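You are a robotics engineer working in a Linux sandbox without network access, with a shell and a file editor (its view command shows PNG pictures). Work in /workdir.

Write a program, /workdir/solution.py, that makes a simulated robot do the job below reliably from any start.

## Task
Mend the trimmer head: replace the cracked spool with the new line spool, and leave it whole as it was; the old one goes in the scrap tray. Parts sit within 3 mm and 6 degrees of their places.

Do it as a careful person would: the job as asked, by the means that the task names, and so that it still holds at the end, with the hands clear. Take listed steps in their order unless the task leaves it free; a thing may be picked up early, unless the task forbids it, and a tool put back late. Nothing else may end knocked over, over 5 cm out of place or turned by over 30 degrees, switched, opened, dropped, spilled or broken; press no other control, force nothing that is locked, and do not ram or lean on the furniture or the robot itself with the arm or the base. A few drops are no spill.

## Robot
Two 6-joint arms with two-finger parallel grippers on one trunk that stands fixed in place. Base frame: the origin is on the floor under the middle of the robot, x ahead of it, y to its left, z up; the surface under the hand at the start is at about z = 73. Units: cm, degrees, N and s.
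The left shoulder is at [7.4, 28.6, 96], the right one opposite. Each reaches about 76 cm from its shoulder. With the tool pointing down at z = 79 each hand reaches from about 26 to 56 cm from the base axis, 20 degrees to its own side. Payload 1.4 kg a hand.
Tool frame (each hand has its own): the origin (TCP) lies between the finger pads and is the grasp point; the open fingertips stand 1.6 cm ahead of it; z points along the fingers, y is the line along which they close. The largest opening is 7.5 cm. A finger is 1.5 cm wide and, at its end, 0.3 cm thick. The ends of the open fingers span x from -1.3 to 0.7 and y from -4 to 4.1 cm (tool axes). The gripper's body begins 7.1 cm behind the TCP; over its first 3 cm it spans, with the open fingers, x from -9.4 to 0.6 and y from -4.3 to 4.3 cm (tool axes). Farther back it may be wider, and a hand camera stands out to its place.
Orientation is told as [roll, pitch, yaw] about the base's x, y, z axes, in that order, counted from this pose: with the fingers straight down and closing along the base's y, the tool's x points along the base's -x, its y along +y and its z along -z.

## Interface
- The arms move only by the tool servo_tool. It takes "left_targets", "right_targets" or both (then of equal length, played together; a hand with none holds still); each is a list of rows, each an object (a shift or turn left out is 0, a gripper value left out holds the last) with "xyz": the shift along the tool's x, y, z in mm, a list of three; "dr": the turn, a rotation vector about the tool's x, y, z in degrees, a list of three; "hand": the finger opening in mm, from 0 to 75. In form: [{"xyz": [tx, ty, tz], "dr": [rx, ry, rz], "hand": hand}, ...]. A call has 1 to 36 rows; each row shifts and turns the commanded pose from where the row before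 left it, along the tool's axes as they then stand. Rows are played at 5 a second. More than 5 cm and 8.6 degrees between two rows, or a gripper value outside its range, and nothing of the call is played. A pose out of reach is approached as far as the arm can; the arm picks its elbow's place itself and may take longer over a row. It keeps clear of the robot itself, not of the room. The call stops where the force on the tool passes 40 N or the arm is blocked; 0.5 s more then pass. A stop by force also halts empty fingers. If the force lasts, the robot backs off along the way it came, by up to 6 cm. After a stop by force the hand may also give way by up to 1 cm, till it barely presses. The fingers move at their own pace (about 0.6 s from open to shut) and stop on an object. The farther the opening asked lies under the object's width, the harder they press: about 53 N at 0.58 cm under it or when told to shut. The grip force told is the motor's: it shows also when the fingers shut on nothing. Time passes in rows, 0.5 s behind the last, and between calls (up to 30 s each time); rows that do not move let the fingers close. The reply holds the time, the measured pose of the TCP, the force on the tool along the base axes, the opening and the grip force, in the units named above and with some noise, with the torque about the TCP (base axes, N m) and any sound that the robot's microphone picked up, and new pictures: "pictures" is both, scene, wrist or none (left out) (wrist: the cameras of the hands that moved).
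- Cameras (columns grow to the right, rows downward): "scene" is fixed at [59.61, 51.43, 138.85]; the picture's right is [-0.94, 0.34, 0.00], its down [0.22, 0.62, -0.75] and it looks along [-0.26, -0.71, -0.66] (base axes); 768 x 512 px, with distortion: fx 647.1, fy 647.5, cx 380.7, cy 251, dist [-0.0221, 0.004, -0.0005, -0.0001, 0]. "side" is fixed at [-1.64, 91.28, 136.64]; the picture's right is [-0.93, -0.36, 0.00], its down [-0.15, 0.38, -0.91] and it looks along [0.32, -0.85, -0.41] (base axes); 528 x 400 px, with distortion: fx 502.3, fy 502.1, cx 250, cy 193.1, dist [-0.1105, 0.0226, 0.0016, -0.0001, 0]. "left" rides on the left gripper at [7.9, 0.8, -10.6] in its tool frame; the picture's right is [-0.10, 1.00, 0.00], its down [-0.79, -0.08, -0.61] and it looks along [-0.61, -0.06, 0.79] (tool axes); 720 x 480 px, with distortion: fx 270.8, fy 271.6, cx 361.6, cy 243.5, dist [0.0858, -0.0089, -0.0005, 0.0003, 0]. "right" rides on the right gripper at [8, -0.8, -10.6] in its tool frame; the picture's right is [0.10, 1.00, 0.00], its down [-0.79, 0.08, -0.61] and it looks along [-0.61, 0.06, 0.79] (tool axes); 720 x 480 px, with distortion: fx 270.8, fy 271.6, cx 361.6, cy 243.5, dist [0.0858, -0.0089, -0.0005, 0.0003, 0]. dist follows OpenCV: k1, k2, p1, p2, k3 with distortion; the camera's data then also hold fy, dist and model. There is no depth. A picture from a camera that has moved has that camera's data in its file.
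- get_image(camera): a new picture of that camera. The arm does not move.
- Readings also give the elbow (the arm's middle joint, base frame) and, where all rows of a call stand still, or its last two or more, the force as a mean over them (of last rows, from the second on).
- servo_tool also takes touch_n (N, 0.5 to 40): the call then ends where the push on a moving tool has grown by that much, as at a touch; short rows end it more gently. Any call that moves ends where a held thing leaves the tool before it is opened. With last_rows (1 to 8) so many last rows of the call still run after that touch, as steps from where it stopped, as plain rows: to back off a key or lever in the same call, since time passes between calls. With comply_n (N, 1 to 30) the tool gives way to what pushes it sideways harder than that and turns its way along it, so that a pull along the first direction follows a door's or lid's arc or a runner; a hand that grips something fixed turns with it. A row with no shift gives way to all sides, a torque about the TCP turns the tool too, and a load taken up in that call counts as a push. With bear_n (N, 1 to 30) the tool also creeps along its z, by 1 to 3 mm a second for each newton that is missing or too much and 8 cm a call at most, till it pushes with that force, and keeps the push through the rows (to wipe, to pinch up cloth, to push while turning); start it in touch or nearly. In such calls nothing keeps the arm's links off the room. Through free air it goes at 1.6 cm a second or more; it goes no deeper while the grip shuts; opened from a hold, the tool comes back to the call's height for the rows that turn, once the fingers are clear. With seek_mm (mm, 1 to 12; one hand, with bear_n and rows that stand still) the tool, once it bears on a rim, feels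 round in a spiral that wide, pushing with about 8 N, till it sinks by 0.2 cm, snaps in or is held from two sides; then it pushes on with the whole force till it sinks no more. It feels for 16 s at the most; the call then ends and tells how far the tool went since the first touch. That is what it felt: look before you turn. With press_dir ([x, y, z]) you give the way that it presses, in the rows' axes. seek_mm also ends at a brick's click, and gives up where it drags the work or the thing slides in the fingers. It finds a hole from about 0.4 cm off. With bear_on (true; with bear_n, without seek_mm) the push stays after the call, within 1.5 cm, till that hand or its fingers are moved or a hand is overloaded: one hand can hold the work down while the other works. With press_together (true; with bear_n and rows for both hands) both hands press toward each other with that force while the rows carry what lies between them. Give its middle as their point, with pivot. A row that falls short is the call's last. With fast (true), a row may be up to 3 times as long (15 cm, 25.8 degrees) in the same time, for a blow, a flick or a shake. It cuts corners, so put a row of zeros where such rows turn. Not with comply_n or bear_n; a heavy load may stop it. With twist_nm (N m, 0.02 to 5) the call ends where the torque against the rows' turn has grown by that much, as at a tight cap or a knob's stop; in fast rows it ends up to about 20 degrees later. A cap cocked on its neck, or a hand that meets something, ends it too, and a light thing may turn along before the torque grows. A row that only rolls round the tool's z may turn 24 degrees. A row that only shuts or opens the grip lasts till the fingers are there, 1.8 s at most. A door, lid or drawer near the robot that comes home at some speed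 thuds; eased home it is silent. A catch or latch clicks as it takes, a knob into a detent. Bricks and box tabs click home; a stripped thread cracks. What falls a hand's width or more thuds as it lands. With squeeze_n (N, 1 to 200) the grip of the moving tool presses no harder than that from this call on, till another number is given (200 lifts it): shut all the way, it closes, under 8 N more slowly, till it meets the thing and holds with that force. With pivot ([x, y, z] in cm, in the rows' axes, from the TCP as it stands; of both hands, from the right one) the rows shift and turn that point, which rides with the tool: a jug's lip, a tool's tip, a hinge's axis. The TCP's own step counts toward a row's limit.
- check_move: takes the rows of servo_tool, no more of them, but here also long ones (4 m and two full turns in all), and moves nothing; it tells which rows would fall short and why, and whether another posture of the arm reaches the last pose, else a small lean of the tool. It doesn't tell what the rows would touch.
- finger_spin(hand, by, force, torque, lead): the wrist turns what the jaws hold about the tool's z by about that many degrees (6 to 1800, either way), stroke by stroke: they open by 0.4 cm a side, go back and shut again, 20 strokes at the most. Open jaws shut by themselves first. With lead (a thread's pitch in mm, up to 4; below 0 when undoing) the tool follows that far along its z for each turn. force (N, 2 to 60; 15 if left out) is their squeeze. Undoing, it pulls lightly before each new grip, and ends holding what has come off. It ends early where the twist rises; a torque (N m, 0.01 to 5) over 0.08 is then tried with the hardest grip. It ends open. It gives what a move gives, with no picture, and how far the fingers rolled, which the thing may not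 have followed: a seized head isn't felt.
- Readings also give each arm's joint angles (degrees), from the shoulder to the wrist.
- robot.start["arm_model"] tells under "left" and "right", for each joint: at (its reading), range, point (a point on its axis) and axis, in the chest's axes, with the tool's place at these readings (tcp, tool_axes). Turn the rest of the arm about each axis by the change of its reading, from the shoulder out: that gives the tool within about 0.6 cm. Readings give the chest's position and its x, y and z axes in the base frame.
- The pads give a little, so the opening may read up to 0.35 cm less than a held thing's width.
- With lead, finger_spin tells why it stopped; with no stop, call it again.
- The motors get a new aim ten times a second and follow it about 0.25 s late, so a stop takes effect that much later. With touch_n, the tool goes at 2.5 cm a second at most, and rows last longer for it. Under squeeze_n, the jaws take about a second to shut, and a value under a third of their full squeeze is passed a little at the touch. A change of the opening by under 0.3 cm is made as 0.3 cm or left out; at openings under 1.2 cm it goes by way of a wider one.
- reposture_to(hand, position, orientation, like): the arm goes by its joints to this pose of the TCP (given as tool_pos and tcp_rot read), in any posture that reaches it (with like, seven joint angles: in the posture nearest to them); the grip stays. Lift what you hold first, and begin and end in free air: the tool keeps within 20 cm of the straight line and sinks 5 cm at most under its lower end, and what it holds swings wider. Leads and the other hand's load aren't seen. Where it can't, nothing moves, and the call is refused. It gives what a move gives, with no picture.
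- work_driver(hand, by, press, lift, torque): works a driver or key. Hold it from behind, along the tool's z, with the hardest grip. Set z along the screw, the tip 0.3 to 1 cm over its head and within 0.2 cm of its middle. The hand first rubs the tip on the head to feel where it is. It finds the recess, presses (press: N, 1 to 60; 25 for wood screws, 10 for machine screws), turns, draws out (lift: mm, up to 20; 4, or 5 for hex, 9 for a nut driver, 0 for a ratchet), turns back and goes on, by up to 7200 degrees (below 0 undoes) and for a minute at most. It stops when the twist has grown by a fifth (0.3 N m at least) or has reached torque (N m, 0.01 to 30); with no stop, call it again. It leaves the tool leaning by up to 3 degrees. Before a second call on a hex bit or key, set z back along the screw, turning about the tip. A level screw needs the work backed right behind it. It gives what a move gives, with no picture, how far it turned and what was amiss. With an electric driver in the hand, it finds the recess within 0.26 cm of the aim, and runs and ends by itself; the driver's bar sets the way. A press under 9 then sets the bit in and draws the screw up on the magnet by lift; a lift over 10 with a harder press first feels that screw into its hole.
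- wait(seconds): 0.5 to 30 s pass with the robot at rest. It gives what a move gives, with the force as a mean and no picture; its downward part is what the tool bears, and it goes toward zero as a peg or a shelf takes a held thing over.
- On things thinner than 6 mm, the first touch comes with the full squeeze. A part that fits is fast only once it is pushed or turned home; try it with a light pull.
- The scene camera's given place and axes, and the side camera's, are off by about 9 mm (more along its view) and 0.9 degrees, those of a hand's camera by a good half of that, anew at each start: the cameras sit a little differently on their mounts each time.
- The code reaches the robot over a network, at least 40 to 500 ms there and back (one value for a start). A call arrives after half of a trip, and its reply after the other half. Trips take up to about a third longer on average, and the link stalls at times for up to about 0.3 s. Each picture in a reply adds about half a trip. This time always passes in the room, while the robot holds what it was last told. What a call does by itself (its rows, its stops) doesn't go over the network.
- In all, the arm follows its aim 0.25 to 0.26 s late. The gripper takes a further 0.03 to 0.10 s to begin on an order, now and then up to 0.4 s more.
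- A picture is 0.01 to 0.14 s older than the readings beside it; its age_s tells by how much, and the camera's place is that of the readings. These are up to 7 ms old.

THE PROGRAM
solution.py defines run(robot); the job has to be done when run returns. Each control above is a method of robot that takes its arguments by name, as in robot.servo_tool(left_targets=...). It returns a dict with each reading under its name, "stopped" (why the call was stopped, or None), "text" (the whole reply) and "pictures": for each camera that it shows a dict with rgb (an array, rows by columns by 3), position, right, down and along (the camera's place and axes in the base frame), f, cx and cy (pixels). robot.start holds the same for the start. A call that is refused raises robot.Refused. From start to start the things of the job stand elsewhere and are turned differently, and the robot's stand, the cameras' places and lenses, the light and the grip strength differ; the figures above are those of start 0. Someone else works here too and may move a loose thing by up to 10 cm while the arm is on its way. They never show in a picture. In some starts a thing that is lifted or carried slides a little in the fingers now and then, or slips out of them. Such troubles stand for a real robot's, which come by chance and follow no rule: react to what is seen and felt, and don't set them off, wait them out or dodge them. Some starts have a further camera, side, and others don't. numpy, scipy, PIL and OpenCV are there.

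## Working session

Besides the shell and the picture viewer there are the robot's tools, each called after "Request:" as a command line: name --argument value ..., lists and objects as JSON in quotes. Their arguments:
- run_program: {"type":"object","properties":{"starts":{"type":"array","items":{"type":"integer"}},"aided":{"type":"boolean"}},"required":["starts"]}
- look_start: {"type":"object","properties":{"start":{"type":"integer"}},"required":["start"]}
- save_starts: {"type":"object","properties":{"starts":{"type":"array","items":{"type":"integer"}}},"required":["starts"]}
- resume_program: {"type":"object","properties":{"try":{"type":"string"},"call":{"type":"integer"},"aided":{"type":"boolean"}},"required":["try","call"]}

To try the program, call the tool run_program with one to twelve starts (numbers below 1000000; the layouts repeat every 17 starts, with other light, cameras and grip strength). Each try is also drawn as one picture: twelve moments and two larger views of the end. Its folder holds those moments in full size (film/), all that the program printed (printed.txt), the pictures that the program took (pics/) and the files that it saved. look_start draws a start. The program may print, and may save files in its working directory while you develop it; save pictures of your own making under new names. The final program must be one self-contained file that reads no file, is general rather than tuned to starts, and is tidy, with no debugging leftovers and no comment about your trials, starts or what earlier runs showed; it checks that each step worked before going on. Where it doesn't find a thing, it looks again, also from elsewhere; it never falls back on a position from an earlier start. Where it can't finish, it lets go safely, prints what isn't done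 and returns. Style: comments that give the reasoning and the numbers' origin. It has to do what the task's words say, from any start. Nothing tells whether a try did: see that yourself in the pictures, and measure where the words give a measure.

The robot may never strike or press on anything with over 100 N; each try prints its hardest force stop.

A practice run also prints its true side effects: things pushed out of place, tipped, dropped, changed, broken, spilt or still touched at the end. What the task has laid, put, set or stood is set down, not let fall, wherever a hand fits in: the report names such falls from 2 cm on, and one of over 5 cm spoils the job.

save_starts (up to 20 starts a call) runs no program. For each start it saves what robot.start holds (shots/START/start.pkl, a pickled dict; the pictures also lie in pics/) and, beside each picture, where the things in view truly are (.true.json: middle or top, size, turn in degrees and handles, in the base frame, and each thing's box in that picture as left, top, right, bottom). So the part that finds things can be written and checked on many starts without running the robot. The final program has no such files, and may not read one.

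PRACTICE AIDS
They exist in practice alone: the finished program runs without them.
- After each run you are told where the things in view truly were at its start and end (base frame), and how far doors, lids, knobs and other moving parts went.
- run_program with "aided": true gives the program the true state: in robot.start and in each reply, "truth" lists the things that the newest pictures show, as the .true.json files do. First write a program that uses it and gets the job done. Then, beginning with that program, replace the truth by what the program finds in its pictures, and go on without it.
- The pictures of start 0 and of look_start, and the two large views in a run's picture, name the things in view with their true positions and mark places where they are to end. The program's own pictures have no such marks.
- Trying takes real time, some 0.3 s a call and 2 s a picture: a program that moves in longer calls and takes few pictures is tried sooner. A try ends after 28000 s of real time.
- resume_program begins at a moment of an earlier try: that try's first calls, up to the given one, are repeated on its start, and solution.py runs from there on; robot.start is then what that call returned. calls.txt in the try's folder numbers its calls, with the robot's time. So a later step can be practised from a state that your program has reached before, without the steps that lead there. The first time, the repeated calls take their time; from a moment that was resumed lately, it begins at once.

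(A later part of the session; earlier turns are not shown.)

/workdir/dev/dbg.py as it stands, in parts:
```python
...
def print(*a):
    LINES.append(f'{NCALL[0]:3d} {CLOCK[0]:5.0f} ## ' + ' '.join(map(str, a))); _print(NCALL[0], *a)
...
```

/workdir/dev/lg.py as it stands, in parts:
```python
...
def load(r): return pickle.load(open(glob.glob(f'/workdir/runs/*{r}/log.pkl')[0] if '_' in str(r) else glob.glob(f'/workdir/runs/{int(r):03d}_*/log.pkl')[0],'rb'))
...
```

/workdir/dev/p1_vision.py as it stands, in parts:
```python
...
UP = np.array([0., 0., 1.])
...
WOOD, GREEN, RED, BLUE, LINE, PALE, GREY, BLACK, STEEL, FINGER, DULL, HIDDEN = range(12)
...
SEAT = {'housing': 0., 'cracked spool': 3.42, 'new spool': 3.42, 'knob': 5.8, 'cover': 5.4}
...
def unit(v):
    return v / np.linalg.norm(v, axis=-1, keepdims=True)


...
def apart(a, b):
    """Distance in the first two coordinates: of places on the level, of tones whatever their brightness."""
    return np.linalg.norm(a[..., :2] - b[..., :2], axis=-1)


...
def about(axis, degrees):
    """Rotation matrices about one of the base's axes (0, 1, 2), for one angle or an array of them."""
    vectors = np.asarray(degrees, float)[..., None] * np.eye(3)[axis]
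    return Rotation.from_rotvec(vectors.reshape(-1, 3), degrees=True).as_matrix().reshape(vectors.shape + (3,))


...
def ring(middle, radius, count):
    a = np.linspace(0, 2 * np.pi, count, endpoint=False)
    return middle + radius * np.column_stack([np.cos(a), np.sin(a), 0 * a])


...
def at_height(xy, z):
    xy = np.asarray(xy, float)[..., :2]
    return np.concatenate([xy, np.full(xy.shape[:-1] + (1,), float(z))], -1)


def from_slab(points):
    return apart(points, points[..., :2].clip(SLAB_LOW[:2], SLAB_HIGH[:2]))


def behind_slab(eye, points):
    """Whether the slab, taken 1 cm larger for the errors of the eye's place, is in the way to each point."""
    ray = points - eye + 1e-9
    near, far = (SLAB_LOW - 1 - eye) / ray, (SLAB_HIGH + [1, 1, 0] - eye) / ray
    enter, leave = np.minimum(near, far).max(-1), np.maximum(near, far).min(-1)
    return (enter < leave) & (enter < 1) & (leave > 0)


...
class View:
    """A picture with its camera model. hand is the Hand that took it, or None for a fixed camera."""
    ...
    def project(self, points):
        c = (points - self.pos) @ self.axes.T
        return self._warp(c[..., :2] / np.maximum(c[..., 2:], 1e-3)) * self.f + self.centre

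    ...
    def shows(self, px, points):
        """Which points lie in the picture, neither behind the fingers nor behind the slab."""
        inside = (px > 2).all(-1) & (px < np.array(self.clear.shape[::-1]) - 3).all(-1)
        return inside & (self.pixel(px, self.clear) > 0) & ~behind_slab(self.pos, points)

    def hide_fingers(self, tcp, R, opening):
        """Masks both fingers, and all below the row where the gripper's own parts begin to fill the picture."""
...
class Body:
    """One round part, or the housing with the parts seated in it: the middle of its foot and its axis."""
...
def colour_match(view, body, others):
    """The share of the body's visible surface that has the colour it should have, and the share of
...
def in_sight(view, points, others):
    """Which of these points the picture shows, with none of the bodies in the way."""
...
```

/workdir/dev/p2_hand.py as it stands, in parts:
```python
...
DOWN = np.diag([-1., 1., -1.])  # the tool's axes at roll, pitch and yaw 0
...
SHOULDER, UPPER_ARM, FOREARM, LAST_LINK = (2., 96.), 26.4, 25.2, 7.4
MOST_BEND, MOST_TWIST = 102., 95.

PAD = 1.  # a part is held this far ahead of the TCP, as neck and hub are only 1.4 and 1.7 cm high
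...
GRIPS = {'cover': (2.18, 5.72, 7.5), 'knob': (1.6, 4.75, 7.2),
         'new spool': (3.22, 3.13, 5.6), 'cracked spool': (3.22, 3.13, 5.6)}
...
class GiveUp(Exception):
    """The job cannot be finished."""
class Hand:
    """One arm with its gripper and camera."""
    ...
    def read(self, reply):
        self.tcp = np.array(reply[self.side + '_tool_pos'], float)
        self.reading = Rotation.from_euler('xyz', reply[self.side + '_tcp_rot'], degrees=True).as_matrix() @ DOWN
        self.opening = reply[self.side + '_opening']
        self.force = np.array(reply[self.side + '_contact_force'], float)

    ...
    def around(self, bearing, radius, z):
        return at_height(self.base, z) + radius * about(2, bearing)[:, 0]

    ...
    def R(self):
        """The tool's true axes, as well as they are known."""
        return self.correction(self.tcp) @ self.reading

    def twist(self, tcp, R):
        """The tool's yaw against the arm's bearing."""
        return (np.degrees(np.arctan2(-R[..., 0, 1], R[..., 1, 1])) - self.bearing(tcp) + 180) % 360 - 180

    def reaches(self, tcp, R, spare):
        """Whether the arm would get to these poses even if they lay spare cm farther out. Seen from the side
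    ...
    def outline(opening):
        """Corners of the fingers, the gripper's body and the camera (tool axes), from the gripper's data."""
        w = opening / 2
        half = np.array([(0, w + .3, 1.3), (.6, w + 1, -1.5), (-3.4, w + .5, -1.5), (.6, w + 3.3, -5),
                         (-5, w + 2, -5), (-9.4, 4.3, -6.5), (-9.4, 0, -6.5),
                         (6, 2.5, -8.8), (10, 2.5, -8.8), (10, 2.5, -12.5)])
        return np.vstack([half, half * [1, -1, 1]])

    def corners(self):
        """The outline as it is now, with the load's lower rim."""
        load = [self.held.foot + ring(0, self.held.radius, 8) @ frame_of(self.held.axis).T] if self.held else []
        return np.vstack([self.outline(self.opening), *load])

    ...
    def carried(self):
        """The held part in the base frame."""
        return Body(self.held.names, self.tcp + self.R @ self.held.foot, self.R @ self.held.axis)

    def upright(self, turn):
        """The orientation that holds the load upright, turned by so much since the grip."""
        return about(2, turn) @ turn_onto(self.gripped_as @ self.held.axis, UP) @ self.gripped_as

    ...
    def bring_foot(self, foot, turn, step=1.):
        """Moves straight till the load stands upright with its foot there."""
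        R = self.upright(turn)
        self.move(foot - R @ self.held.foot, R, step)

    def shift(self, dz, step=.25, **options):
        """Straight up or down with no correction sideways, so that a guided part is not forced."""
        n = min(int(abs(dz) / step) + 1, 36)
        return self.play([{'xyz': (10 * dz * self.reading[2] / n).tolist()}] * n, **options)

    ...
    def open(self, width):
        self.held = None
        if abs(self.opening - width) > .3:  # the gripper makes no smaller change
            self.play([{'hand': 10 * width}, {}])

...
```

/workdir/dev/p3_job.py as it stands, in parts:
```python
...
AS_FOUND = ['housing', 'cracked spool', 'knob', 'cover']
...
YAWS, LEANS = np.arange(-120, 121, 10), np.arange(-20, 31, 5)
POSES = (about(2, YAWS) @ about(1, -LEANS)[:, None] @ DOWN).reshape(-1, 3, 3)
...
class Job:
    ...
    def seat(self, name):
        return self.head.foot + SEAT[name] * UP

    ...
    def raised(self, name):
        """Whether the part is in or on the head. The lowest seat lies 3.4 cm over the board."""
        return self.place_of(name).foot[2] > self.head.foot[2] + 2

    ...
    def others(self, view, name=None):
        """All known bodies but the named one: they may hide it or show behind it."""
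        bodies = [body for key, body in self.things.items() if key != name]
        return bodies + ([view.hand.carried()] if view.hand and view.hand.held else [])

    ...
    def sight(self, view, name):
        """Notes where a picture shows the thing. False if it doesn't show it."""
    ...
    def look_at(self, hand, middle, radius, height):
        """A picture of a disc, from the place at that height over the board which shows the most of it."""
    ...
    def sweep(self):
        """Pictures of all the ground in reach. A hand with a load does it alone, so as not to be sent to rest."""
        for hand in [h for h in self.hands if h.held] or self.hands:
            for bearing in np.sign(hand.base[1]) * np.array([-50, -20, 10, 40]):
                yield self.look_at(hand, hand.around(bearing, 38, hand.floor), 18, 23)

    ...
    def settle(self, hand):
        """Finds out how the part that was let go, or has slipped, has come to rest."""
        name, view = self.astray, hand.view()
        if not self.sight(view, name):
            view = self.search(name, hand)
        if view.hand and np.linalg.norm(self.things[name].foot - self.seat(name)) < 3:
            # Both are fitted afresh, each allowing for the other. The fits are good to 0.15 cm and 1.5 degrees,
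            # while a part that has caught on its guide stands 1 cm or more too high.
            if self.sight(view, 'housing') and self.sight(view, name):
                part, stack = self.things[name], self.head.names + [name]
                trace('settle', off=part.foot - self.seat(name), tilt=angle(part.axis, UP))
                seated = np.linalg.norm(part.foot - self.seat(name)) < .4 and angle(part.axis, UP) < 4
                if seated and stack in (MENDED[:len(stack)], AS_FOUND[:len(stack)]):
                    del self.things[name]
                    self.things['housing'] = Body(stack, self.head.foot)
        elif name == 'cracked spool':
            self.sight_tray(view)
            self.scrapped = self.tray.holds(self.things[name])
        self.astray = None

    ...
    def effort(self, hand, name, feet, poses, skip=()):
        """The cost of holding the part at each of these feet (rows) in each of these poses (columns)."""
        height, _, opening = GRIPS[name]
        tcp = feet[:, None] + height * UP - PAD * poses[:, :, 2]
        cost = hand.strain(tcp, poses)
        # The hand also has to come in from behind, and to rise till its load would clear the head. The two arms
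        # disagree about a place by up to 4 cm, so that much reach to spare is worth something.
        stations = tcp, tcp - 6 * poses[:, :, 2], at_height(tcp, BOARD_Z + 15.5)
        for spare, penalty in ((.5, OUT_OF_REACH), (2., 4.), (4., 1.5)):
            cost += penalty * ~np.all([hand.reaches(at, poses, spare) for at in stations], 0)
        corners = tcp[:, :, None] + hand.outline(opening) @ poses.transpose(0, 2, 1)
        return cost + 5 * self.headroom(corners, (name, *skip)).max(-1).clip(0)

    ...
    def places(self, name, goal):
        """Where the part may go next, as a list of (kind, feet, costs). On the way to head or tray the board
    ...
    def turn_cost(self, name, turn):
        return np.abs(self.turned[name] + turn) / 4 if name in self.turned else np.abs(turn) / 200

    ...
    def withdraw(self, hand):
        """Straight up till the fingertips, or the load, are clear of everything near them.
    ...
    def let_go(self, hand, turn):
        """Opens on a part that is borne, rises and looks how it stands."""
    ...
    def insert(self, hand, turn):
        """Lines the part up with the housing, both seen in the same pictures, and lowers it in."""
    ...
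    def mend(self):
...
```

```bash
cd /workdir/dev; cat > plan_sim.py <<'E'
# planning-only simulation on random layouts: perfect sight, kinematic arms that stop at their reach
import os; os.environ['OMP_NUM_THREADS']='1'
import pickle,sys,numpy as np,collections,traceback
from multiprocessing import Pool
G={}; exec(''.join(open(f).read() for f in ('p1_vision.py','p2_hand.py','p3_job.py')),G); globals().update({k:v for k,v in G.items() if k[0]!='_'})
np.set_printoptions(precision=1,suppress=True,linewidth=190)
ST=pickle.load(open('/workdir/shots/0/start.pkl','rb')); OUT=[]; TR=[]
G['trace']=lambda *a,**k: TR.append((a[0],k)); G['print']=lambda *a: OUT.append(' '.join(map(str,a)))
class Rb:
    start=ST
    class Refused(Exception): pass
W={}
CAM={}
for s in ('left','right'):
    h=Hand(Rb,s); p=ST['pictures'][s]; CAM[s]=((np.array(p['position'])-h.tcp)@h.R,np.array([p['right'],p['down'],p['along']])@h.R)
def view(h):
    p=dict(ST['pictures'][h.side]); p['rgb']=BLANK; v=View(p,h); v.pos=h.tcp+h.R@CAM[h.side][0]; v.axes=CAM[h.side][1]@h.R.T; v.hide_fingers(h.tcp,h.R,h.opening); return v
BLANK=np.zeros((480,720,3),np.float32); Hand.view=view
def colour_at(v,P):
    q=(P-W['c'])@W['R']; wood=(abs(q[...,0])<16)&(abs(q[...,1])<40)
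    rays=unit(P-v.pos); rim=v.pos+rays*((77-v.pos[2])/np.minimum(rays[...,2:],-1e-3))
    for X in (P,rim):
        t=abs((X-W['tray'])@W['R']); wood&=~((t[...,0]<6.25)&(t[...,1]<7.5))
    return np.where(v.shows(v.project(P),P),np.where(wood,WOOD,GREY),HIDDEN)
View.colour_at=colour_at
def play(h,rows,**o):
    h.resting=False
    for r in rows:
        if 'hand' in r: h.opening=r['hand']/10 if r['hand'] else GRIPS[W['gripping']][1]
        h.tcp=h.tcp+h.reading@np.array(r.get('xyz',[0,0,0]))/10; h.reading=h.reading@Rotation.from_rotvec(r.get('dr',[0,0,0]),degrees=True).as_matrix()
        if not h.reaches(h.tcp,h.reading,0):
            d=next((k for k in np.arange(.5,6,.5) if h.reaches(h.tcp,h.reading,-k)),9); 
            if d>W['short'][0]: W['short']=(d,h.side,h.tcp.round(0),round(float(h.twist(h.tcp,h.reading))),W.get('gripping'))
        C=h.tcp+h.corners()@h.reading.T; W['slab']=min(W['slab'],np.where(C[:,2]<88,np.maximum(from_slab(C),83.5-C[:,2]),np.hypot(from_slab(C),C[:,2]-88)).min())
        q=(C-W['leaf'])@W['R']; W['lf']=min(W['lf'],np.where((abs(q[:,1])<17)&(C[:,2]<99),-q[:,0]+(C[:,2]-86.3)*.27,99).min())
    return False
Hand.play=play
def detect(job,v,name):
    b=job.things.get(name) or W[name]
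    if name in W.get('moved',{}): b=Body([name],W['moved'][name])
    pts=np.vstack([ring(b.foot+UP,b.radius*k,8) for k in (.5,1)])
    if in_sight(v,pts,job.others(v,name)).mean()>.25 or (name!='housing' and job.raised(name) if 'housing' in job.things and name in job.things else 0) or (name=='housing' and v.hand and v.hand.held and apart(v.hand.tcp,b.foot)<3): return Body(b.names,b.foot)
Job.detect=detect
def find_tray(v,others):
    pts=W['tray']+np.array([(x,y,2.8) for x in (-6,0,6) for y in (-7,0,7)])@W['R'].T
    return float(in_sight(v,pts,others).mean()),W['tray'][:2],W['yaw']+90
G['find_tray']=find_tray
Job.fixed_views=lambda job: (View(ST['pictures'][c]) for c in ('scene',))
Job.check_load=lambda job,h: h.view()
_ap=Job.approach
def approach(job,name,goal): W['gripping']=name; W['seq'].append(name[:2]); h=_ap(job,name,goal); W['seq'][-1]+=h.side[0].upper(); return h
Job.approach=approach
def set_down(job,h,foot,turn): h.bring_foot(foot+4.5*UP,turn); h.bring_foot(foot,turn); job.let_go(h,turn)
Job.set_down=set_down
def lower(h,depth,force=6):
    if h.held: depth=min(depth,h.carried().foot[2]-74.2-SEAT[h.held.name])
    h.shift(-depth); return False
Hand.lower=lower
def latch(job): h=job.approach('cover',None); job.withdraw(h); job.latched=True
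Job.latch=latch
def one(seed):
    r=np.random.default_rng(seed); W.clear(); OUT.clear(); TR.clear()
    turn=r.choice([0,0,1,-1])*r.uniform(20,55); c=about(2,turn)@np.array([r.uniform(30,51),r.uniform(-14,8),0]); yaw=turn+r.uniform(-3,3); R=about(2,yaw); c[2]=74.2
    head=c+R@[r.uniform(-8,7),r.uniform(-7,5),0]
    while True:
        sp=c+R@[r.uniform(-9,10),r.uniform(-28,-12),0]
        if apart(sp,head)>15: break
    W.update(c=c,R=R,yaw=yaw,tray=c+R@[7.5,22,0],leaf=c+R@[30.5,r.uniform(-10,7),0],short=(0,),slab=99,lf=99,seq=[]); W['housing']=Body(AS_FOUND,head); W['new spool']=Body(['new spool'],sp)
    job=Job(Rb); res='ok'
    try: job.mend()
    except GiveUp as e: res=str(e)
    except Exception: res=traceback.format_exc()[-300:]
    sh=np.array([[7.4,28.6],[7.4,-28.6]]); near=lambda p:round(float(apart(sh,p).min()))
    return dict(seed=seed,res=res,turn=round(turn),head=head[:2].round(),sp=sp[:2].round(),tray=W['tray'][:2].round(),d=(near(head),near(sp),near(W['tray'])),slabd=[round(float(from_slab(p))) for p in (head,sp,W['tray'])],short=W['short'],slab=round(W['slab'],1),lf=round(W['lf'],1),seq=' '.join(W['seq']),out=list(OUT))
if __name__=='__main__':
    seeds=range(int(sys.argv[1]),int(sys.argv[2]))
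    with Pool(os.cpu_count()) as p: res=p.map(one,seeds,1)
    pickle.dump(res,open('/tmp/plan.pkl','wb'))
    print(collections.Counter(r['res'] for r in res))
    for r in res:
        if r['res']!='ok' or r['short'][0]>1 or r['slab']<.5 or r['lf']<1: print(*[f'{v}' for k,v in r.items() if k not in('out',)],len(r['out']))
E
nproc; time python plan_sim.py 0 8
```

```text
2
Counter({'ok': 6, 'the setbacks do not end': 1, 'the new spool was not found': 1})
0 the setbacks do not end -29 [ 25. -29.] [ 16. -46.] [ 37. -11.] (18, 20, 34) [9, 2, 21] (0,) 1.5 4.5 coR knR crR ne ne ne ne ne ne ne ne ne 18
7 the new spool was not found -51 [ 19. -50.] [  3. -56.] [ 44. -34.] (25, 27, 37) [7, 12, 27] (0,) 12.0 21.4  1
real	0m12.530s
user	0m20.924s
sys	0m1.018s
```

```bash
cd /workdir/dev; python - <<'E'
from plan_sim import *
for s in (0,7):
    r=one(s); print(r['out'][:5])
    for t,k in TR[-14:]:
        if t=='lookout': print(t,k['tcp'],k['rpy'],k['middle'],round(k['cost'],1))
        if t=='grip': print(t,k['name'],k['hand'].side,Rotation.from_matrix(k['R'] @ DOWN).as_euler('xyz', degrees=True),round(k['cost'],1))
E
python - <<'E'
import pickle,numpy as np
for s in (0,11,3,28):
    st=pickle.load(open(f'/workdir/shots/{s}/start.pkl','rb')); print(s,st['left_tool_pos'],st['right_tool_pos'],{k:np.round(v['position']).tolist() for k,v in st['pictures'].items()},np.round(st['pictures']['scene']['along'],2))
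E
```

```text
['Looking for the new spool from elsewhere.', 'Setback: the new spool was not under the hand.', 'Looking for the new spool from elsewhere.', 'Setback: the new spool was not under the hand.', 'Looking for the new spool from elsewhere.']
grip new spool right [  0.  10. -70.] 8.7
lookout [ 20.9 -43.3  93.2] [ 0. 20.  0.] [ 15.5 -46.4  74.2] -6.0
grip new spool right [  0.  10. -70.] 8.7
lookout [  3.9 -49.9  93.2] [  0.  10. -90.] [ 15.5 -46.4  74.2] -5.4
grip new spool right [  0.  10. -70.] 8.7
lookout [ 10.2 -49.6  93.2] [  0.   0. -10.] [ 15.5 -46.4  74.2] -5.2
grip new spool right [  0.  10. -70.] 8.7
lookout [ 16.1 -47.3  93.2] [  0.   5. -20.] [ 15.5 -46.4  74.2] -5.1
grip new spool right [  0.  10. -70.] 8.7
lookout [ 20.9 -43.3  93.2] [ 0. 20.  0.] [ 15.5 -46.4  74.2] -4.0
grip new spool right [  0.  10. -70.] 8.7
lookout [ -2.2 -48.3  93.2] [   0.   15. -110.] [ 15.5 -46.4  74.2] -3.9
grip new spool right [  0.  10. -70.] 8.7
lookout [  3.9 -49.9  93.2] [  0.  10. -90.] [ 15.5 -46.4  74.2] -3.4
['Looking for the new spool from elsewhere.']
lookout [28.7 10.3 97.2] [  0.   0. -50.] [30.4  0.9 74.2] -10.6
lookout [27.  18.3 97.2] [  0. -10. -20.] [41.7 17.  74.2] -10.9
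lookout [29.6 34.2 97.2] [  0. -10.  30.] [43.4 36.6 74.2] -10.7
lookout [29.  49.3 97.2] [ 0.  0. 40.] [35.1 54.4 74.2] -11.0
lookout [ 28.7 -10.3  97.2] [ 0.  0. 50.] [30.4 -0.9 74.2] -9.7
lookout [ 27.  -18.3  97.2] [  0. -10.  20.] [ 41.7 -17.   74.2] -10.9
lookout [ 29.6 -34.2  97.2] [ -0. -10. -30.] [ 43.4 -36.6  74.2] -10.7
lookout [ 31.7 -45.4  97.2] [  0.   0. -50.] [ 35.1 -54.4  74.2] -10.9
0 [27.24, 3.35, 97.31] [30.77, -24.8, 97.28] {'scene': [60.0, 51.0, 139.0], 'right': [23.0, -26.0, 108.0], 'left': [19.0, 4.0, 108.0], 'side': [-2.0, 91.0, 137.0]} [-0.26 -0.71 -0.66]
11 [30.04, 45.94, 97.28] [27.41, 0.38, 97.35] {'scene': [-6.0, 74.0, 152.0], 'right': [19.0, -0.0, 108.0], 'left': [22.0, 47.0, 108.0], 'side': [-16.0, 7.0, 202.0]} [ 0.26 -0.55 -0.79]
3 [27.26, 2.79, 97.3] [31.39, -23.91, 97.31] {'scene': [56.0, -55.0, 157.0], 'right': [23.0, -25.0, 108.0], 'left': [19.0, 4.0, 108.0], 'side': [-7.0, -111.0, 111.0]} [-0.21  0.5  -0.84]
28 [22.9, 32.14, 102.18] [27.2, 3.08, 97.31] {'scene': [-15.0, 78.0, 145.0], 'right': [19.0, 2.0, 108.0], 'left': [15.0, 33.0, 113.0], 'side': [-49.0, 42.0, 186.0]} [ 0.37 -0.59 -0.72]
```

Request:
look_start --start 11

```text
clock: 0.0
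left_tool_pos: [30.04, 45.94, 97.28]
left_tcp_rot: [-0.1, -0.3, 0.4]
left_contact_force: [0.4, 1.4, 0.3]
left_ft_torque: [-0.02, 0.01, -0.01]
left_opening: 7.5
left_finger_force: 0.1
left_joint angles: [-29.4, 11.6, 0.0, 93.4, 74.8, 89.8, -29.1]
left_elbow: [12.39, 33.59, 121.9]
right_tool_pos: [27.41, 0.38, 97.35]
right_tcp_rot: [-0.1, -0.5, 0.3]
right_contact_force: [0.1, -1.0, -0.3]
right_ft_torque: [-0.04, 0.02, -0.02]
right_opening: 7.5
right_finger_force: 0.0
right_joint angles: [49.8, 28.7, 0.0, 70.0, 81.1, 90.4, 49.6]
right_elbow: [15.5, -18.8, 119.19]
chest position: [-0.0, 0.01, 96.01]
chest axes: [[1.0, 0.0, 0.0], [0.0, 1.0, 0.0], [0.0, 0.0, 1.0]]
pictures: runs/032_start11/pics/000_scene.png, runs/032_start11/pics/000_right.png, runs/032_start11/pics/000_left.png, runs/032_start11/pics/000_side.png
```

```bash
cd /workdir/dev; python - <<'E'
s=open('p3_job.py').read()
a="np.array([-50, -20, 10, 40])"
assert a in s; s=s.replace(a,"np.arange(-50, 101, 30)")
open('p3_job.py','w').write(s)
s=open('plan_sim.py').read()
a=s[s.index("    turn=r.choice"):s.index("    W.update(")]
b='''    sh=np.array([[7.4,28.6],[7.4,-28.6]])
    while True:
        turn=r.choice([0,0,1,-1])*r.uniform(20,55); c=about(2,turn)@np.array([r.uniform(29,52),r.uniform(-14,8),0]); yaw=turn+r.uniform(-3,3); R=about(2,yaw); c[2]=74.2
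        head=c+R@[r.uniform(-8,7),r.uniform(-7,5),0]; sp=c+R@[r.uniform(-9,10),r.uniform(-28,-12),0]; P=np.array([head,sp,c+R@[7.5,22,0]])
        if apart(sp,head)>15 and from_slab(P).min()>4.5 and apart(P[:,None],sh).min(1).max()<53 and apart(head,sh).min()<50: break
'''
s=s.replace(a,b); open('plan_sim.py','w').write(s)
E
time python plan_sim.py 0 240
```

```text
Counter({'ok': 225, 'the setbacks do not end': 10, 'the scrap tray was not found': 5})
28 the scrap tray was not found 37 [26. 34.] [33.  5.] [16. 49.] (19, 35, 22) [9, 17, 5] (0,) 10.6 13.8  1
37 ok 0 [29.  6.] [ 22. -23.] [39. 23.] (31, 16, 32) [13, 6, 22] (np.float64(1.5), 'right', array([ 35., -11.,  94.]), -23, 'new spool') 1.5 10.3 coL knR crL neR knR coR coR 0
55 the setbacks do not end -37 [ 23. -26.] [ 24. -43.] [ 49. -11.] (16, 22, 45) [6, 8, 32] (0,) 1.3 6.1 coR knR crR neR neR neR neR neR neR neR neR neR neR neR neR neR neR neR neR neR neR neR neR neR neR neR neR neR neR neR 0
72 the setbacks do not end -53 [ 23. -43.] [ 13. -55.] [ 47. -36.] (22, 27, 40) [7, 11, 30] (0,) 1.9 8.0 coR knR crR neR neR neR neR neR neR neR neR neR neR neR neR neR neR neR neR neR neR neR neR neR neR neR neR neR neR neR 0
76 the setbacks do not end 54 [23. 35.] [49. 30.] [12. 57.] (16, 42, 29) [6, 33, 13] (0,) 1.0 5.4 coL knL crL neL neL neL neL neL neL neL neL neL neL neL neL neL neL neL neL neL neL neL neL neL neL neL neL neL neL neL 1
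78 the setbacks do not end 52 [24. 34.] [35. 21.] [ 9. 55.] (17, 28, 26) [7, 18, 11] (0,) 2.0 8.9 coL knL crL neL neL neL neL neL neL neL neL neL neL neL neL neL neL neL neL neL neL neL neL neL neL neL neL neL neL neL 1
80 the setbacks do not end -21 [23. -9.] [ 27. -28.] [42.  7.] (25, 20, 41) [7, 11, 26] (0,) 1.7 6.3 coR knR crL neR neR neR neR neR neR neR neR neR neR neR neR neR neR neR neR neR neR neR neR neR neR neR neR neR neR neR 0
103 the setbacks do not end 28 [23. 14.] [39.  7.] [23. 43.] (22, 38, 21) [7, 22, 6] (0,) 1.2 7.9 coL knL crL neL neL neL neL neL neL neL neL neL neL neL neL neL neL neL neL neL neL neL neL neL neL neL neL neL neL 3
104 the scrap tray was not found 44 [33. 19.] [44.  2.] [22. 37.] (28, 45, 17) [17, 27, 6] (0,) 10.6 10.2  1
115 the setbacks do not end 41 [23. 27.] [43. 10.] [21. 52.] (16, 40, 27) [7, 26, 9] (0,) 1.9 8.2 coL knL crL neL neL neL neL neL neL neL neL neL neL neL neL neL neL neL neL neL neL neL neL neL neL neL neL neL neL neL 1
138 the setbacks do not end 47 [23. 37.] [40. 14.] [11. 55.] (18, 36, 27) [7, 24, 11] (0,) 1.9 7.3 coL knL crL neL neL neL neL neL neL neL neL neL neL neL neL neL neL neL neL neL neL neL neL neL neL neL neL neL neL neL 1
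146 the setbacks do not end -33 [ 21. -29.] [ 19. -52.] [ 47. -12.] (14, 26, 43) [5, 9, 30] (0,) 3.0 19.8 co co co co co co co co co 18
152 the scrap tray was not found 29 [29. 18.] [37. -8.] [23. 36.] (24, 36, 17) [12, 20, 7] (0,) 10.6 17.6  1
181 the scrap tray was not found 41 [29. 27.] [45.  9.] [21. 46.] (22, 43, 22) [12, 29, 5] (0,) 1.5 11.4 coL knL crL 11
183 the setbacks do not end -52 [ 23. -43.] [ -0. -56.] [ 40. -34.] (21, 28, 33) [6, 12, 23] (0,) 1.4 8.1 coR knR crR neR neR neR neR neR neR neR neR neR neR neR neR neR neR neR neR neR neR neR neR neR neR neR neR neR neR neR 1
208 ok -44 [ 28. -25.] [ 14. -49.] [ 43. -13.] (21, 21, 39) [11, 5, 27] (0,) 0.5 -0.5 coR knR crR neR knR coR coR 0
210 the scrap tray was not found 42 [25. 34.] [28. 12.] [12. 50.] (18, 27, 22) [8, 11, 6] (0,) 10.6 10.6  1
214 ok 0 [35. 10.] [ 21. -15.] [38. 28.] (33, 20, 30) [18, 5, 21] (np.float64(1.5), 'left', array([27., -9., 94.]), 71, 'new spool') 0.2 9.6 coL knL crL neL knL coL coL 0
real	7m8.283s
user	13m45.203s
sys	0m13.071s
```

```bash
cd /workdir/dev; sed -n '/def choose_place/,/def fly/p' p3_job.py; cat > /tmp/d1.py <<'E'
import sys; sys.path.insert(0,'/workdir/dev')
from plan_sim import *
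_cp=Job.choose_place
n=[0]
def cp(job,hand,goal):
    name=hand.held.name
    if name=='new spool':
        n[0]+=1
        for kind,feet,extra in job.places(name,goal):
            cost=job.effort(hand,name,feet,hand.upright(YAWS),[kind]); tot=cost+extra[:,None]+job.turn_cost(name,YAWS)
            i,k=np.unravel_index(tot.argmin(),tot.shape)
            print(kind,round(tot.min(),1),feet[i],YAWS[k],'effort',round(cost[i,k],1),'extra',round(extra[i],1),'grip',Rotation.from_matrix(hand.gripped_as@DOWN).as_euler('xyz',degrees=True))
        if n[0]>2: raise GiveUp('x')
    return _cp(job,hand,goal)
Job.choose_place=cp
for s in (80,115): n[0]=0; one(s); print([(k['name'],round(k['cost'],1)) for t,k in TR if t=='grip'])
E
python /tmp/d1.py; grep -E "grip|place|settle" ../runs/030_start147/trace.txt
```

```text
    def choose_place(self, hand, goal):
        """Kind of place, foot and turn about the vertical for the part in this hand."""
        name, options = hand.held.name, []
        for kind, feet, extra in self.places(name, goal):
            if len(feet):
                cost = self.effort(hand, name, feet, hand.upright(YAWS), [kind])
                cost += extra[:, None] + self.turn_cost(name, YAWS)
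                i, k = np.unravel_index(cost.argmin(), cost.shape)
                options.append((cost[i, k], kind, feet[i], YAWS[k]))
        best = min(options, key=lambda option: option[0], default=[OUT_OF_REACH])
        trace('place', best=best, job=self)
        if best[0] >= OUT_OF_REACH:
            self.no_way(f'there is no place in reach for the {name}')
        return best[1:]

    # ------------------------------------------------------------ moving

    def fly(self, hand, tcp, R):
housing 0.2 [23.5 -9.2 77.6] 0 effort 0.2 extra 0.0 grip [ 0.  5. 40.]
board 8.1 [ 29.  -30.   74.2] -30 effort 0.2 extra 7.7 grip [ 0.  5. 40.]
board 1.9 [ 29.  -30.   74.2] -30 effort 0.0 extra 1.7 grip [ 0.  0. 40.]
housing 0.2 [23.5 -9.2 77.6] 30 effort 0.0 extra 0.0 grip [ 0.  0. 10.]
board 7.8 [ 29.  -30.   74.2] 0 effort 0.0 extra 7.7 grip [ 0.  0. 10.]
[('cover', np.float64(4.6)), ('knob', np.float64(4.4)), ('cracked spool', np.float64(2.7)), ('new spool', np.float64(3.0)), ('new spool', np.float64(1.9)), ('new spool', np.float64(0.2))]
housing 0.0 [23.4 26.9 77.6] 0 effort 0.0 extra 0.0 grip [  0.   0. -10.]
board 7.7 [33.  40.  74.2] 30 effort 0.0 extra 7.5 grip [  0.   0. -10.]
board 1.6 [33.  40.  74.2] 20 effort 0.0 extra 1.5 grip [0. 0. 0.]
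housing 0.1 [23.4 26.9 77.6] -20 effort 0.0 extra 0.0 grip [-0.  0. 20.]
board 7.5 [33.  40.  74.2] 0 effort 0.0 extra 7.5 grip [-0.  0. 20.]
[('cover', np.float64(1.2)), ('knob', np.float64(1.2)), ('cracked spool', np.float64(0.8)), ('new spool', np.float64(0.2)), ('new spool', np.float64(1.7)), ('new spool', np.float64(0.1))]
  8     9 grip cover left [ -0. -10. -30.] 3.53
 20    29 place 3.01 board [41.    2.   74.21] 0
 29    45 grip knob left [  0.   0. -30.] 1.91
 42    63 place 1.91 board [31.    8.   74.03] 0
 51    77 grip cracked spool left [  0.  10. -20.] 9.38
 65    94 place 8.73 tray [12.22 50.68 74.6 ] 100
 69   100 place 8.52 tray [11.67 51.08 74.29] 70
 72   105 place 4.92 tray [11.13 51.92 74.29] 40
 79   120 grip new spool left [  0.   0. -30.] 0.02
 91   141 place 0.0 housing [23.29 20.78 77.31] 0
103   156 settle off [-0.15  0.01  0.39] tilt 0.71
103   156 grip new spool left [  0.   0. -20.] 2.74
115   171 place 1.19 board [41.   20.   73.93] 0
125   187 grip new spool left [  0.   0. -20.] 0.04
137   202 place 0.04 housing [23.49 20.59 77.35] 0
149   218 settle off [-0.11  0.03  0.34] tilt 0.79
149   218 grip knob left [  0.   0. -30.] 0.06
162   238 place 0.0 housing [23.56 20.63 79.74] 0
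175   253 settle off [-0.03 -0.01  0.2 ] tilt 0.95
175   253 grip cover left [ -0. -10. -30.] 1.43
187   272 place 0.54 housing [23.49 20.63 79.5 ] 0
203   292 settle off [-0.01  0.    0.06] tilt 0.28
203   292 grip cover left [  0.   0. -30.] 0.0
220   313 settle off [ 0.01  0.01 -0.09] tilt 0.2
```

```bash
cd /workdir/dev; for r in 021_start113 025_start113 025_start28 025_start215 026_start130 030_start147; do echo $r; grep -E " settle" ../runs/$r/trace.txt | cut -c10-80; done; grep -n "settle" ../runs/030_start147/trace.txt | head -2; grep -B14 -m1 " settle" ../runs/030_start147/trace.txt | cut -c1-140
```

```text
021_start113
025_start113
 settle off [-0.01  0.    0.17] tilt 0.8
 settle off [0.07 0.06 0.14] tilt 1.16
 settle off [ 0.01 -0.02  0.02] tilt 0.31
 settle off [ 0.02  0.   -0.12] tilt 0.19
025_start28
 settle off [-0.04 -0.16 -0.  ] tilt 1.34
 settle off [-0.06  0.03  0.14] tilt 0.98
 settle off [-0.03  0.01  0.06] tilt 0.09
 settle off [ 0.01 -0.02 -0.11] tilt 0.08
025_start215
 settle off [-0.13 -0.    0.23] tilt 1.12
 settle off [-0.01 -0.05  0.16] tilt 0.59
 settle off [ 0.04 -0.    0.02] tilt 0.6
 settle off [ 0.05  0.02 -0.1 ] tilt 0.6
026_start130
 settle off [-0.04 -0.08  0.15] tilt 1.29
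 settle off [ 0.04 -0.05  0.19] tilt 0.94
 settle off [ 0.   -0.01  0.02] tilt 0.2
 settle off [ 0.01  0.   -0.13] tilt 0.16
030_start147
 settle off [-0.15  0.01  0.39] tilt 0.71
 settle off [-0.11  0.03  0.34] tilt 0.79
 settle off [-0.03 -0.01  0.2 ] tilt 0.95
 settle off [-0.01  0.    0.06] tilt 0.28
 settle off [ 0.01  0.01 -0.09] tilt 0.2
79:103   156 settle off [-0.15  0.01  0.39] tilt 0.71
135:149   218 settle off [-0.11  0.03  0.34] tilt 0.79
103   156 detect #143 left new spool 1 [23.32 20.64 77.73] tilt 0.4 e 0.8 c 0.98 v 0.94 
103   156 detect #144 left housing 1 [23.44 20.66 73.93] tilt 0.45 e 0.79 c 0.96 v 0.32 
103   156 detect #145 left new spool 1 [23.39 20.57 77.69] tilt 0.62 e 0.73 c 0.98 v 0.95 
103   156 detect #146 left new spool 1 [23.39 20.57 77.69] tilt 0.62 e 0.74 c 0.98 v 0.95 
103   156 detect #147 left new spool 1 [23.2  20.6  80.61] tilt 6.24 e 0.18 c 0.71 v 0.92 
103   156 detect #148 left new spool 1 [23.36 20.55 79.55] tilt 6.68 e 0.2 c 0.76 v 0.94 
103   156 detect #149 left new spool 1 [23.75 20.44 78.32] tilt 3.37 e 0.23 c 0.86 v 0.97 
103   156 detect #150 left new spool 1 [23.1  20.76 78.08] tilt 3.94 e 0.64 c 0.95 v 0.91 
103   156 detect #151 left new spool 1 [23.46 20.56 79.73] tilt 0.99 e 0.3 c 0.77 v 0.94 
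103   156 detect #152 left new spool 1 [23.27 20.63 80.65] tilt 0.47 e 0.18 c 0.71 v 0.92 
103   156 detect #153 left new spool 1 [23.57 20.1  78.71] tilt 7.56 e 0.13 c 0.79 v 0.96 
103   156 detect #154 left new spool 1 [23.4  20.53 79.65] tilt 3.57 e 0.21 c 0.77 v 0.94 
103   156 detect #155 left new spool 1 [23.38 20.57 77.69] tilt 0.75 e 0.74 c 0.98 v 0.95 
103   156 detect #156 left new spool 1 [23.35 20.6  77.74] tilt 0.71 e 0.82 c 0.98 v 0.94 
103   156 settle off [-0.15  0.01  0.39] tilt 0.71
```

```bash
cd /workdir/dev; python - <<'E'
s=open('p2_hand.py').read()
a="MOST_BEND, MOST_TWIST = 102., 95.\n"
s=s.replace(a,a+"EYE = np.array([8., 0., -10.6])  # the hand's camera in tool axes, from its data\n")
open('p2_hand.py','w').write(s)
s=open('p3_job.py').read()
a='''        corners = tcp[:, :, None] + hand.outline(opening) @ poses.transpose(0, 2, 1)
'''
b='''        # The camera trails the fingers, so next to the slab the hand has to turn sideways to see its work.
        eyes = tcp + 5 * UP + poses @ EYE
        cost += 8 * np.mean([behind_slab(eyes, at_height(feet + way, hand.floor)[:, None]) for way in ring(0, 5, 6)], 0)
'''+a
assert a in s; s=s.replace(a,b)
a='''            for bearing in np.sign(hand.base[1]) * np.arange(-50, 101, 30):
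                yield self.look_at(hand, hand.around(bearing, 38, hand.floor), 18, 23)
'''
b='''            side = np.sign(hand.base[1])
            for bearing in np.arange(-50, 101, 30):
                yield self.look_at(hand, hand.around(side * bearing, 38, hand.floor), 18, 23)
            for bearing in (80, 40, 0, -40):  # and back along the slab's edge
                yield self.look_at(hand, hand.around(side * bearing, 21, hand.floor), 10, 21)
'''
assert a in s; s=s.replace(a,b)
a=s[s.index("            # Both are fitted afresh"):s.index("            if self.sight(view, 'housing') and self.sight(view, name):")]
b='''            # Both are fitted afresh, each allowing for the other. The fits are good to 0.4 cm and 1.5 degrees at
            # worst, while a part that has caught on its guide stands 1 cm or more too high.
'''
s=s.replace(a,b).replace("self.seat(name)) < .4 and angle","self.seat(name)) < .6 and angle")
open('p3_job.py','w').write(s)
s=open('plan_sim.py').read()
a=s[s.index("    pts=np.vstack([ring(b.foot+UP"):s.index("Job.detect=detect")]
b='''    iv=colour_match(v,b,job.others(v,name))[1]
    if v.hand and apart(v.hand.tcp,b.foot)<4 and iv<W['iv'][0]: W['iv']=(round(iv,2),name)
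    if iv>(.15 if name in job.things else .5): return Body(b.names,b.foot)
'''
s=s.replace(a,b).replace("lf=99,seq","lf=99,iv=(1,),seq").replace("seq=' '.join(W['seq'])","iv=W['iv'],seq=' '.join(W['seq'][:12])")
s=s.replace("return float(in_sight(v,pts,others).mean()),","return float(in_sight(v,pts,others).mean())*1.15,")
s=s.replace("seeds=range(int(sys.argv[1]),int(sys.argv[2]))","seeds=range(int(sys.argv[1]),int(sys.argv[2])) if len(sys.argv)==3 else list(map(int,sys.argv[1:]))")
s=s.replace("if r['res']!='ok' or","if len(sys.argv)>3 or r['res']!='ok' or r['iv'][0]<.2 or len(r['seq'].split())>9 or")
open('plan_sim.py','w').write(s)
E
time python plan_sim.py 28 37 55 72 76 78 80 103 104 115 138 146 152 181 183 208 210 214
```

```text
Counter({'ok': 16, 'the setbacks do not end': 2})
28 ok 37 [26. 34.] [33.  5.] [16. 49.] (19, 35, 22) [9, 17, 5] (0,) 1.2 6.7 (np.float64(0.47), 'housing') coL knL crL neL knL coL coL 1
37 ok 0 [29.  6.] [ 22. -23.] [39. 23.] (31, 16, 32) [13, 6, 22] (np.float64(1.5), 'right', array([ 35., -11.,  94.]), -23, 'new spool') 1.5 10.3 (np.float64(0.34), 'housing') coL knR crL neR knR coR coR 0
55 ok -37 [ 23. -26.] [ 24. -43.] [ 49. -11.] (16, 22, 45) [6, 8, 32] (0,) 1.3 5.7 (np.float64(0.3), 'housing') coR knR crR neR knR coR coR 0
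72 ok -53 [ 23. -43.] [ 13. -55.] [ 47. -36.] (22, 27, 40) [7, 11, 30] (0,) 1.9 8.0 (np.float64(0.32), 'housing') coR knR crR neR knR coR coR 1
76 the setbacks do not end 54 [23. 35.] [49. 30.] [12. 57.] (16, 42, 29) [6, 33, 13] (0,) 1.0 4.7 (np.float64(0.02), 'housing') coL knL crL neL 20
78 ok 52 [24. 34.] [35. 21.] [ 9. 55.] (17, 28, 26) [7, 18, 11] (0,) 1.5 8.4 (np.float64(0.37), 'housing') coL knL crL neL knL coL coL 2
80 ok -21 [23. -9.] [ 27. -28.] [42.  7.] (25, 20, 41) [7, 11, 26] (0,) 1.7 6.3 (np.float64(0.42), 'housing') coR knR crL neR knR coR coR 0
103 ok 28 [23. 14.] [39.  7.] [23. 43.] (22, 38, 21) [7, 22, 6] (0,) 1.2 7.9 (np.float64(0.36), 'housing') coL knL crL neL knL coL coL 1
104 ok 44 [33. 19.] [44.  2.] [22. 37.] (28, 45, 17) [17, 27, 6] (0,) 1.2 10.2 (np.float64(0.5), 'housing') coL knL crL neL knL coL coL 1
115 ok 41 [23. 27.] [43. 10.] [21. 52.] (16, 40, 27) [7, 26, 9] (0,) 2.1 8.8 (np.float64(0.41), 'housing') coL knL crL neL knL coL coL 1
138 ok 47 [23. 37.] [40. 14.] [11. 55.] (18, 36, 27) [7, 24, 11] (0,) 2.1 7.3 (np.float64(0.36), 'housing') coL knL crL neL knL coL coL 1
146 the setbacks do not end -33 [ 21. -29.] [ 19. -52.] [ 47. -12.] (14, 26, 43) [5, 9, 30] (0,) 0.0 10.7 (np.float64(0.1), 'housing') coR knR cr cr cr cr cr cr cr cr cr 18
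152 ok 29 [29. 18.] [37. -8.] [23. 36.] (24, 36, 17) [12, 20, 7] (0,) 2.0 10.1 (np.float64(0.47), 'housing') coL knL crL neL knL coL coL 1
181 ok 41 [29. 27.] [45.  9.] [21. 46.] (22, 43, 22) [12, 29, 5] (0,) 1.9 9.3 (np.float64(0.47), 'housing') coL knL crL neL knL coL coL 0
183 ok -52 [ 23. -43.] [ -0. -56.] [ 40. -34.] (21, 28, 33) [6, 12, 23] (0,) 1.4 8.1 (np.float64(0.32), 'housing') coR knR crR neR knR coR coR 1
208 ok -44 [ 28. -25.] [ 14. -49.] [ 43. -13.] (21, 21, 39) [11, 5, 27] (0,) 0.5 -0.5 (np.float64(0.21), 'housing') coR knR crR neR knR coR coR 0
210 ok 42 [25. 34.] [28. 12.] [12. 50.] (18, 27, 22) [8, 11, 6] (0,) 1.2 7.8 (np.float64(0.47), 'housing') coL knL crL neL knL coL coL 1
214 ok 0 [35. 10.] [ 21. -15.] [38. 28.] (33, 20, 30) [18, 5, 21] (np.float64(0.5), 'left', array([32., -2., 94.]), 65, 'new spool') 1.0 9.6 (np.float64(0.32), 'housing') coL knL crL neL knL coL coL 0
real	0m33.971s
user	1m3.827s
sys	0m1.844s
```

```bash
cd /workdir/dev; cat > /tmp/d2.py <<'E'
import sys; sys.path.insert(0,'/workdir/dev')
from plan_sim import *
_d=Job.detect
def d(job,v,name):
    b=_d(job,v,name)
    if v.hand and name=='housing' and len(OUT)<3:
        k=job.things.get(name) or W[name]
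        print(' ',W['seq'][-1:],v.hand.tcp,Rotation.from_matrix(v.hand.R@DOWN).as_euler('xyz',degrees=True),'eye',v.pos,round(colour_match(v,k,job.others(v,name))[1],2),v.hand.held and v.hand.held.name)
    return b
Job.detect=d
for s in map(int,sys.argv[1:]): r=one(s); print(r['head'],r['out'][:3])
E
python /tmp/d2.py 76 146
```

```text
  [] [27.2  3.4 97.3] [ 0.  -0.4 -0.2] eye [ 19.2   4.2 107.9] 0.3 None
  [] [ 30.8 -24.8  97.3] [ 0.3 -0.2  0.4] eye [ 22.8 -25.7 107.9] 0.0 None
  [] [28.7 10.3 97.2] [  0.   0. -50.] eye [ 24.2  17.  107.8] 0.0 None
  [] [27.  18.3 97.2] [  0. -10. -20.] eye [ 18.2  22.4 106.3] 0.03 None
  [] [29.6 34.2 97.2] [ -0. -10.  30.] eye [ 20.8  30.  106.3] 0.42 None
  [] [29.  49.3 97.2] [-0.  0. 40.] eye [ 22.4  44.8 107.8] 0.12 None
  [] [20.6 56.2 97.2] [ 0.  0. 80.] eye [ 18.4  48.5 107.8] 0.0 None
  [] [-3.8 58.4 97.2] [ -0.  -0. 100.] eye [ -3.2  50.4 107.8] 0.0 None
  [] [ 9.5 49.7 95.2] [-0.  5. 40.] eye [  3.6  45.8 106.5] 0.22 None
  [] [21.3 42.9 95.2] [  0.   0. 100.] eye [ 21.9  34.9 105.8] 0.57 None
  [] [25.9 28.5 97.2] [ 0.  0. 10.] eye [ 18.   27.9 107.8] 0.93 None
  ['co'] [23.2 34.7 88.8] [ 0.  5. -0.] eye [ 16.2  35.5 100.1] 0.82 None
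  ['co'] [22.7 34.7 85.8] [0. 5. 0.] eye [15.7 35.5 97.1] 0.69 None
  ['kn'] [22.6 34.7 88.6] [-0.  0. 30.] eye [15.3 31.4 99.2] 0.7 None
  ['kn'] [22.6 34.7 85.6] [-0.  0. 30.] eye [15.3 31.4 96.2] 0.61 None
  ['cr'] [23.6 35.3 87.7] [-0. 10. 30.] eye [18.  33.  99.6] 0.93 None
  ['cr'] [22.7 34.7 84.8] [-0. 10. 30.] eye [17.1 32.4 96.7] 0.84 None
  ['neL'] [22.5 34.6 86.3] [-0. -5. 10.] eye [13.6 33.9 96.2] 0.03 new spool
[23. 35.] ['Looking for the housing from elsewhere.', 'Looking for the tray from elsewhere.', 'Looking for the housing from elsewhere.']
  [] [27.2  3.4 97.3] [ 0.  -0.4 -0.2] eye [ 19.2   4.2 107.9] 0.52 None
  [] [ 25.9 -28.3  97.2] [ 0. 10. 10.] eye [ 20.2 -30.1 109. ] 0.88 None
  ['co'] [ 21.1 -28.7  88.8] [  0.   0. -10.] eye [ 13.2 -28.1  99.4] 0.42 None
  ['co'] [ 21.1 -28.7  85.8] [  0.   0. -10.] eye [ 13.2 -28.1  96.4] 0.31 None
  ['kn'] [ 21.1 -28.7  88.6] [ 0.  0. -0.] eye [ 13.2 -29.5  99.2] 0.38 None
  ['kn'] [ 21.1 -28.7  85.6] [-0.  0. -0.] eye [ 13.2 -29.5  96.2] 0.26 None
  ['cr'] [ 20.5 -28.8  87.8] [ 0. -5. 10.] eye [ 12.  -31.1  97.7] 0.22 None
  ['cr'] [ 21.  -28.7  84.8] [-0. -5. 10.] eye [ 12.5 -31.   94.7] 0.1 None
  ['cr'] [ 25.  -36.1  93.2] [0. 5. 0.] eye [ 18.1 -36.9 104.5] 0.84 None
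  ['cr'] [ 20.5 -28.8  87.8] [ 0. -5. 10.] eye [ 12.  -31.1  97.7] 0.22 None
  ['cr'] [ 21.  -28.7  84.8] [-0. -5. 10.] eye [ 12.5 -31.   94.7] 0.1 None
[ 21. -29.] ['Looking for the housing from elsewhere.', 'Setback: the housing was not under the hand.', 'Looking for the housing from elsewhere.']
```

```bash
cd /workdir/dev; python - <<'E'
s=open('p3_job.py').read()
a=s[s.index("        # The camera trails the fingers"):s.index("        corners = tcp[:, :, None] + hand.outline")]
b='''        # The camera trails the fingers, so next to the slab the hand has to turn or lean inward to see its work.
        eyes, ground = tcp + 5 * UP + poses @ EYE, at_height(feet, hand.floor)[:, None]
        cost += 25 * np.mean([behind_slab(eyes, ground + way) for way in ring(0, 6, 8)], 0) ** 2
'''
s=s.replace(a,b); open('p3_job.py','w').write(s)
E
python plan_sim.py 28 37 55 72 76 78 80 103 104 115 138 146 152 181 183 208 210 214 | cut -c1-200
```

```text
Counter({'ok': 16, 'the setbacks do not end': 2})
28 ok 37 [26. 34.] [33.  5.] [16. 49.] (19, 35, 22) [9, 17, 5] (0,) 1.5 5.7 (np.float64(0.47), 'housing') coL knL crL neL knL coL coL 1
37 ok 0 [29.  6.] [ 22. -23.] [39. 23.] (31, 16, 32) [13, 6, 22] (np.float64(1.5), 'right', array([ 35., -11.,  94.]), -23, 'new spool') 1.5 10.3 (np.float64(0.34), 'housing') coL knR crL neR knR coR 
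55 ok -37 [ 23. -26.] [ 24. -43.] [ 49. -11.] (16, 22, 45) [6, 8, 32] (0,) 1.3 6.1 (np.float64(0.32), 'housing') coR knR crR neR knR coR coR 0
72 ok -53 [ 23. -43.] [ 13. -55.] [ 47. -36.] (22, 27, 40) [7, 11, 30] (0,) 1.9 8.0 (np.float64(0.3), 'housing') coR knR crR neR knR coR coR 1
76 the setbacks do not end 54 [23. 35.] [49. 30.] [12. 57.] (16, 42, 29) [6, 33, 13] (0,) 1.3 5.0 (np.float64(0.08), 'housing') coL knL crL neL 20
78 ok 52 [24. 34.] [35. 21.] [ 9. 55.] (17, 28, 26) [7, 18, 11] (0,) 1.5 8.4 (np.float64(0.32), 'housing') coL knL crL neL knL coL coL 2
80 ok -21 [23. -9.] [ 27. -28.] [42.  7.] (25, 20, 41) [7, 11, 26] (0,) 1.7 6.3 (np.float64(0.42), 'housing') coR knR crL neR knR coR coR 0
103 ok 28 [23. 14.] [39.  7.] [23. 43.] (22, 38, 21) [7, 22, 6] (0,) 1.2 7.9 (np.float64(0.33), 'housing') coL knL crL neL knL coL coL 1
104 ok 44 [33. 19.] [44.  2.] [22. 37.] (28, 45, 17) [17, 27, 6] (0,) 1.2 10.2 (np.float64(0.5), 'housing') coL knL crL neL knL coL coL 1
115 ok 41 [23. 27.] [43. 10.] [21. 52.] (16, 40, 27) [7, 26, 9] (0,) 1.9 8.2 (np.float64(0.33), 'housing') coL knL crL neL knL coL coL 1
138 ok 47 [23. 37.] [40. 14.] [11. 55.] (18, 36, 27) [7, 24, 11] (0,) 1.5 6.8 (np.float64(0.3), 'housing') coL knL crL neL knL coL coL 1
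146 the setbacks do not end -33 [ 21. -29.] [ 19. -52.] [ 47. -12.] (14, 26, 43) [5, 9, 30] (np.float64(0.5), 'right', array([ 42., -29.,  94.]), -11, 'cracked spool') 0.0 7.2 (np.float64(0.09), 'hous
152 ok 29 [29. 18.] [37. -8.] [23. 36.] (24, 36, 17) [12, 20, 7] (0,) 2.0 10.1 (np.float64(0.47), 'housing') coL knL crL neL knL coL coL 1
181 ok 41 [29. 27.] [45.  9.] [21. 46.] (22, 43, 22) [12, 29, 5] (0,) 1.9 9.3 (np.float64(0.47), 'housing') coL knL crL neL knL coL coL 0
183 ok -52 [ 23. -43.] [ -0. -56.] [ 40. -34.] (21, 28, 33) [6, 12, 23] (0,) 1.4 8.1 (np.float64(0.39), 'housing') coR knR crR neR knR coR coR 1
208 ok -44 [ 28. -25.] [ 14. -49.] [ 43. -13.] (21, 21, 39) [11, 5, 27] (0,) 0.5 -0.5 (np.float64(0.21), 'housing') coR knR crR neR knR coR coR 0
210 ok 42 [25. 34.] [28. 12.] [12. 50.] (18, 27, 22) [8, 11, 6] (0,) 1.2 7.8 (np.float64(0.47), 'housing') coL knL crL neL knL coL coL 1
214 ok 0 [35. 10.] [ 21. -15.] [38. 28.] (33, 20, 30) [18, 5, 21] (0,) 1.1 9.6 (np.float64(0.22), 'housing') coL knL crL neL knL coL coL 0
```

```bash
cd /workdir/dev; cat > /tmp/d3.py <<'E'
import sys; sys.path.insert(0,'/workdir/dev')
from plan_sim import *
_c=Job.choose_grip
def c(job,name,goal):
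    if name=='new spool':
        h=job.hands[0]
        e=job.effort(h,name,job.seat(name)[None],POSES,['housing']).reshape(len(LEANS),-1); print(LEANS); print(e.min(1),YAWS[e.argmin(1)])
        e=job.effort(h,name,job.things[name].foot[None],POSES).reshape(len(LEANS),-1); print(e.min(1))
        raise GiveUp('x')
    return _c(job,name,goal)
Job.choose_grip=c
for s in map(int,sys.argv[1:]): r=one(s)
E
python /tmp/d3.py 76 55
```

```text
[-20 -15 -10  -5   0   5  10  15  20  25  30]
[ 2.9  2.   1.1  0.9  3.5  3.8 14.2 18.  20.8 24.5 34.3] [30 20 20 40 20 30 20 60 70 90 80]
[6.7 5.5 3.8 3.3 1.5 0.2 0.7 1.6 2.8 4.3 6.3]
[-20 -15 -10  -5   0   5  10  15  20  25  30]
[1008.5 1007.3 1007.1 1006.6 1009.9 1010.1 1020.5 1016.  1015.9 1016.5   30.7] [ -50  -50  -40  -40  -30  -30  -70 -120 -120 -120  -90]
[1008.3 1007.1 1006.2 1005.7 1006.1 1006.2 1006.8 1007.3 1008.6 1010.2 1018. ]
```

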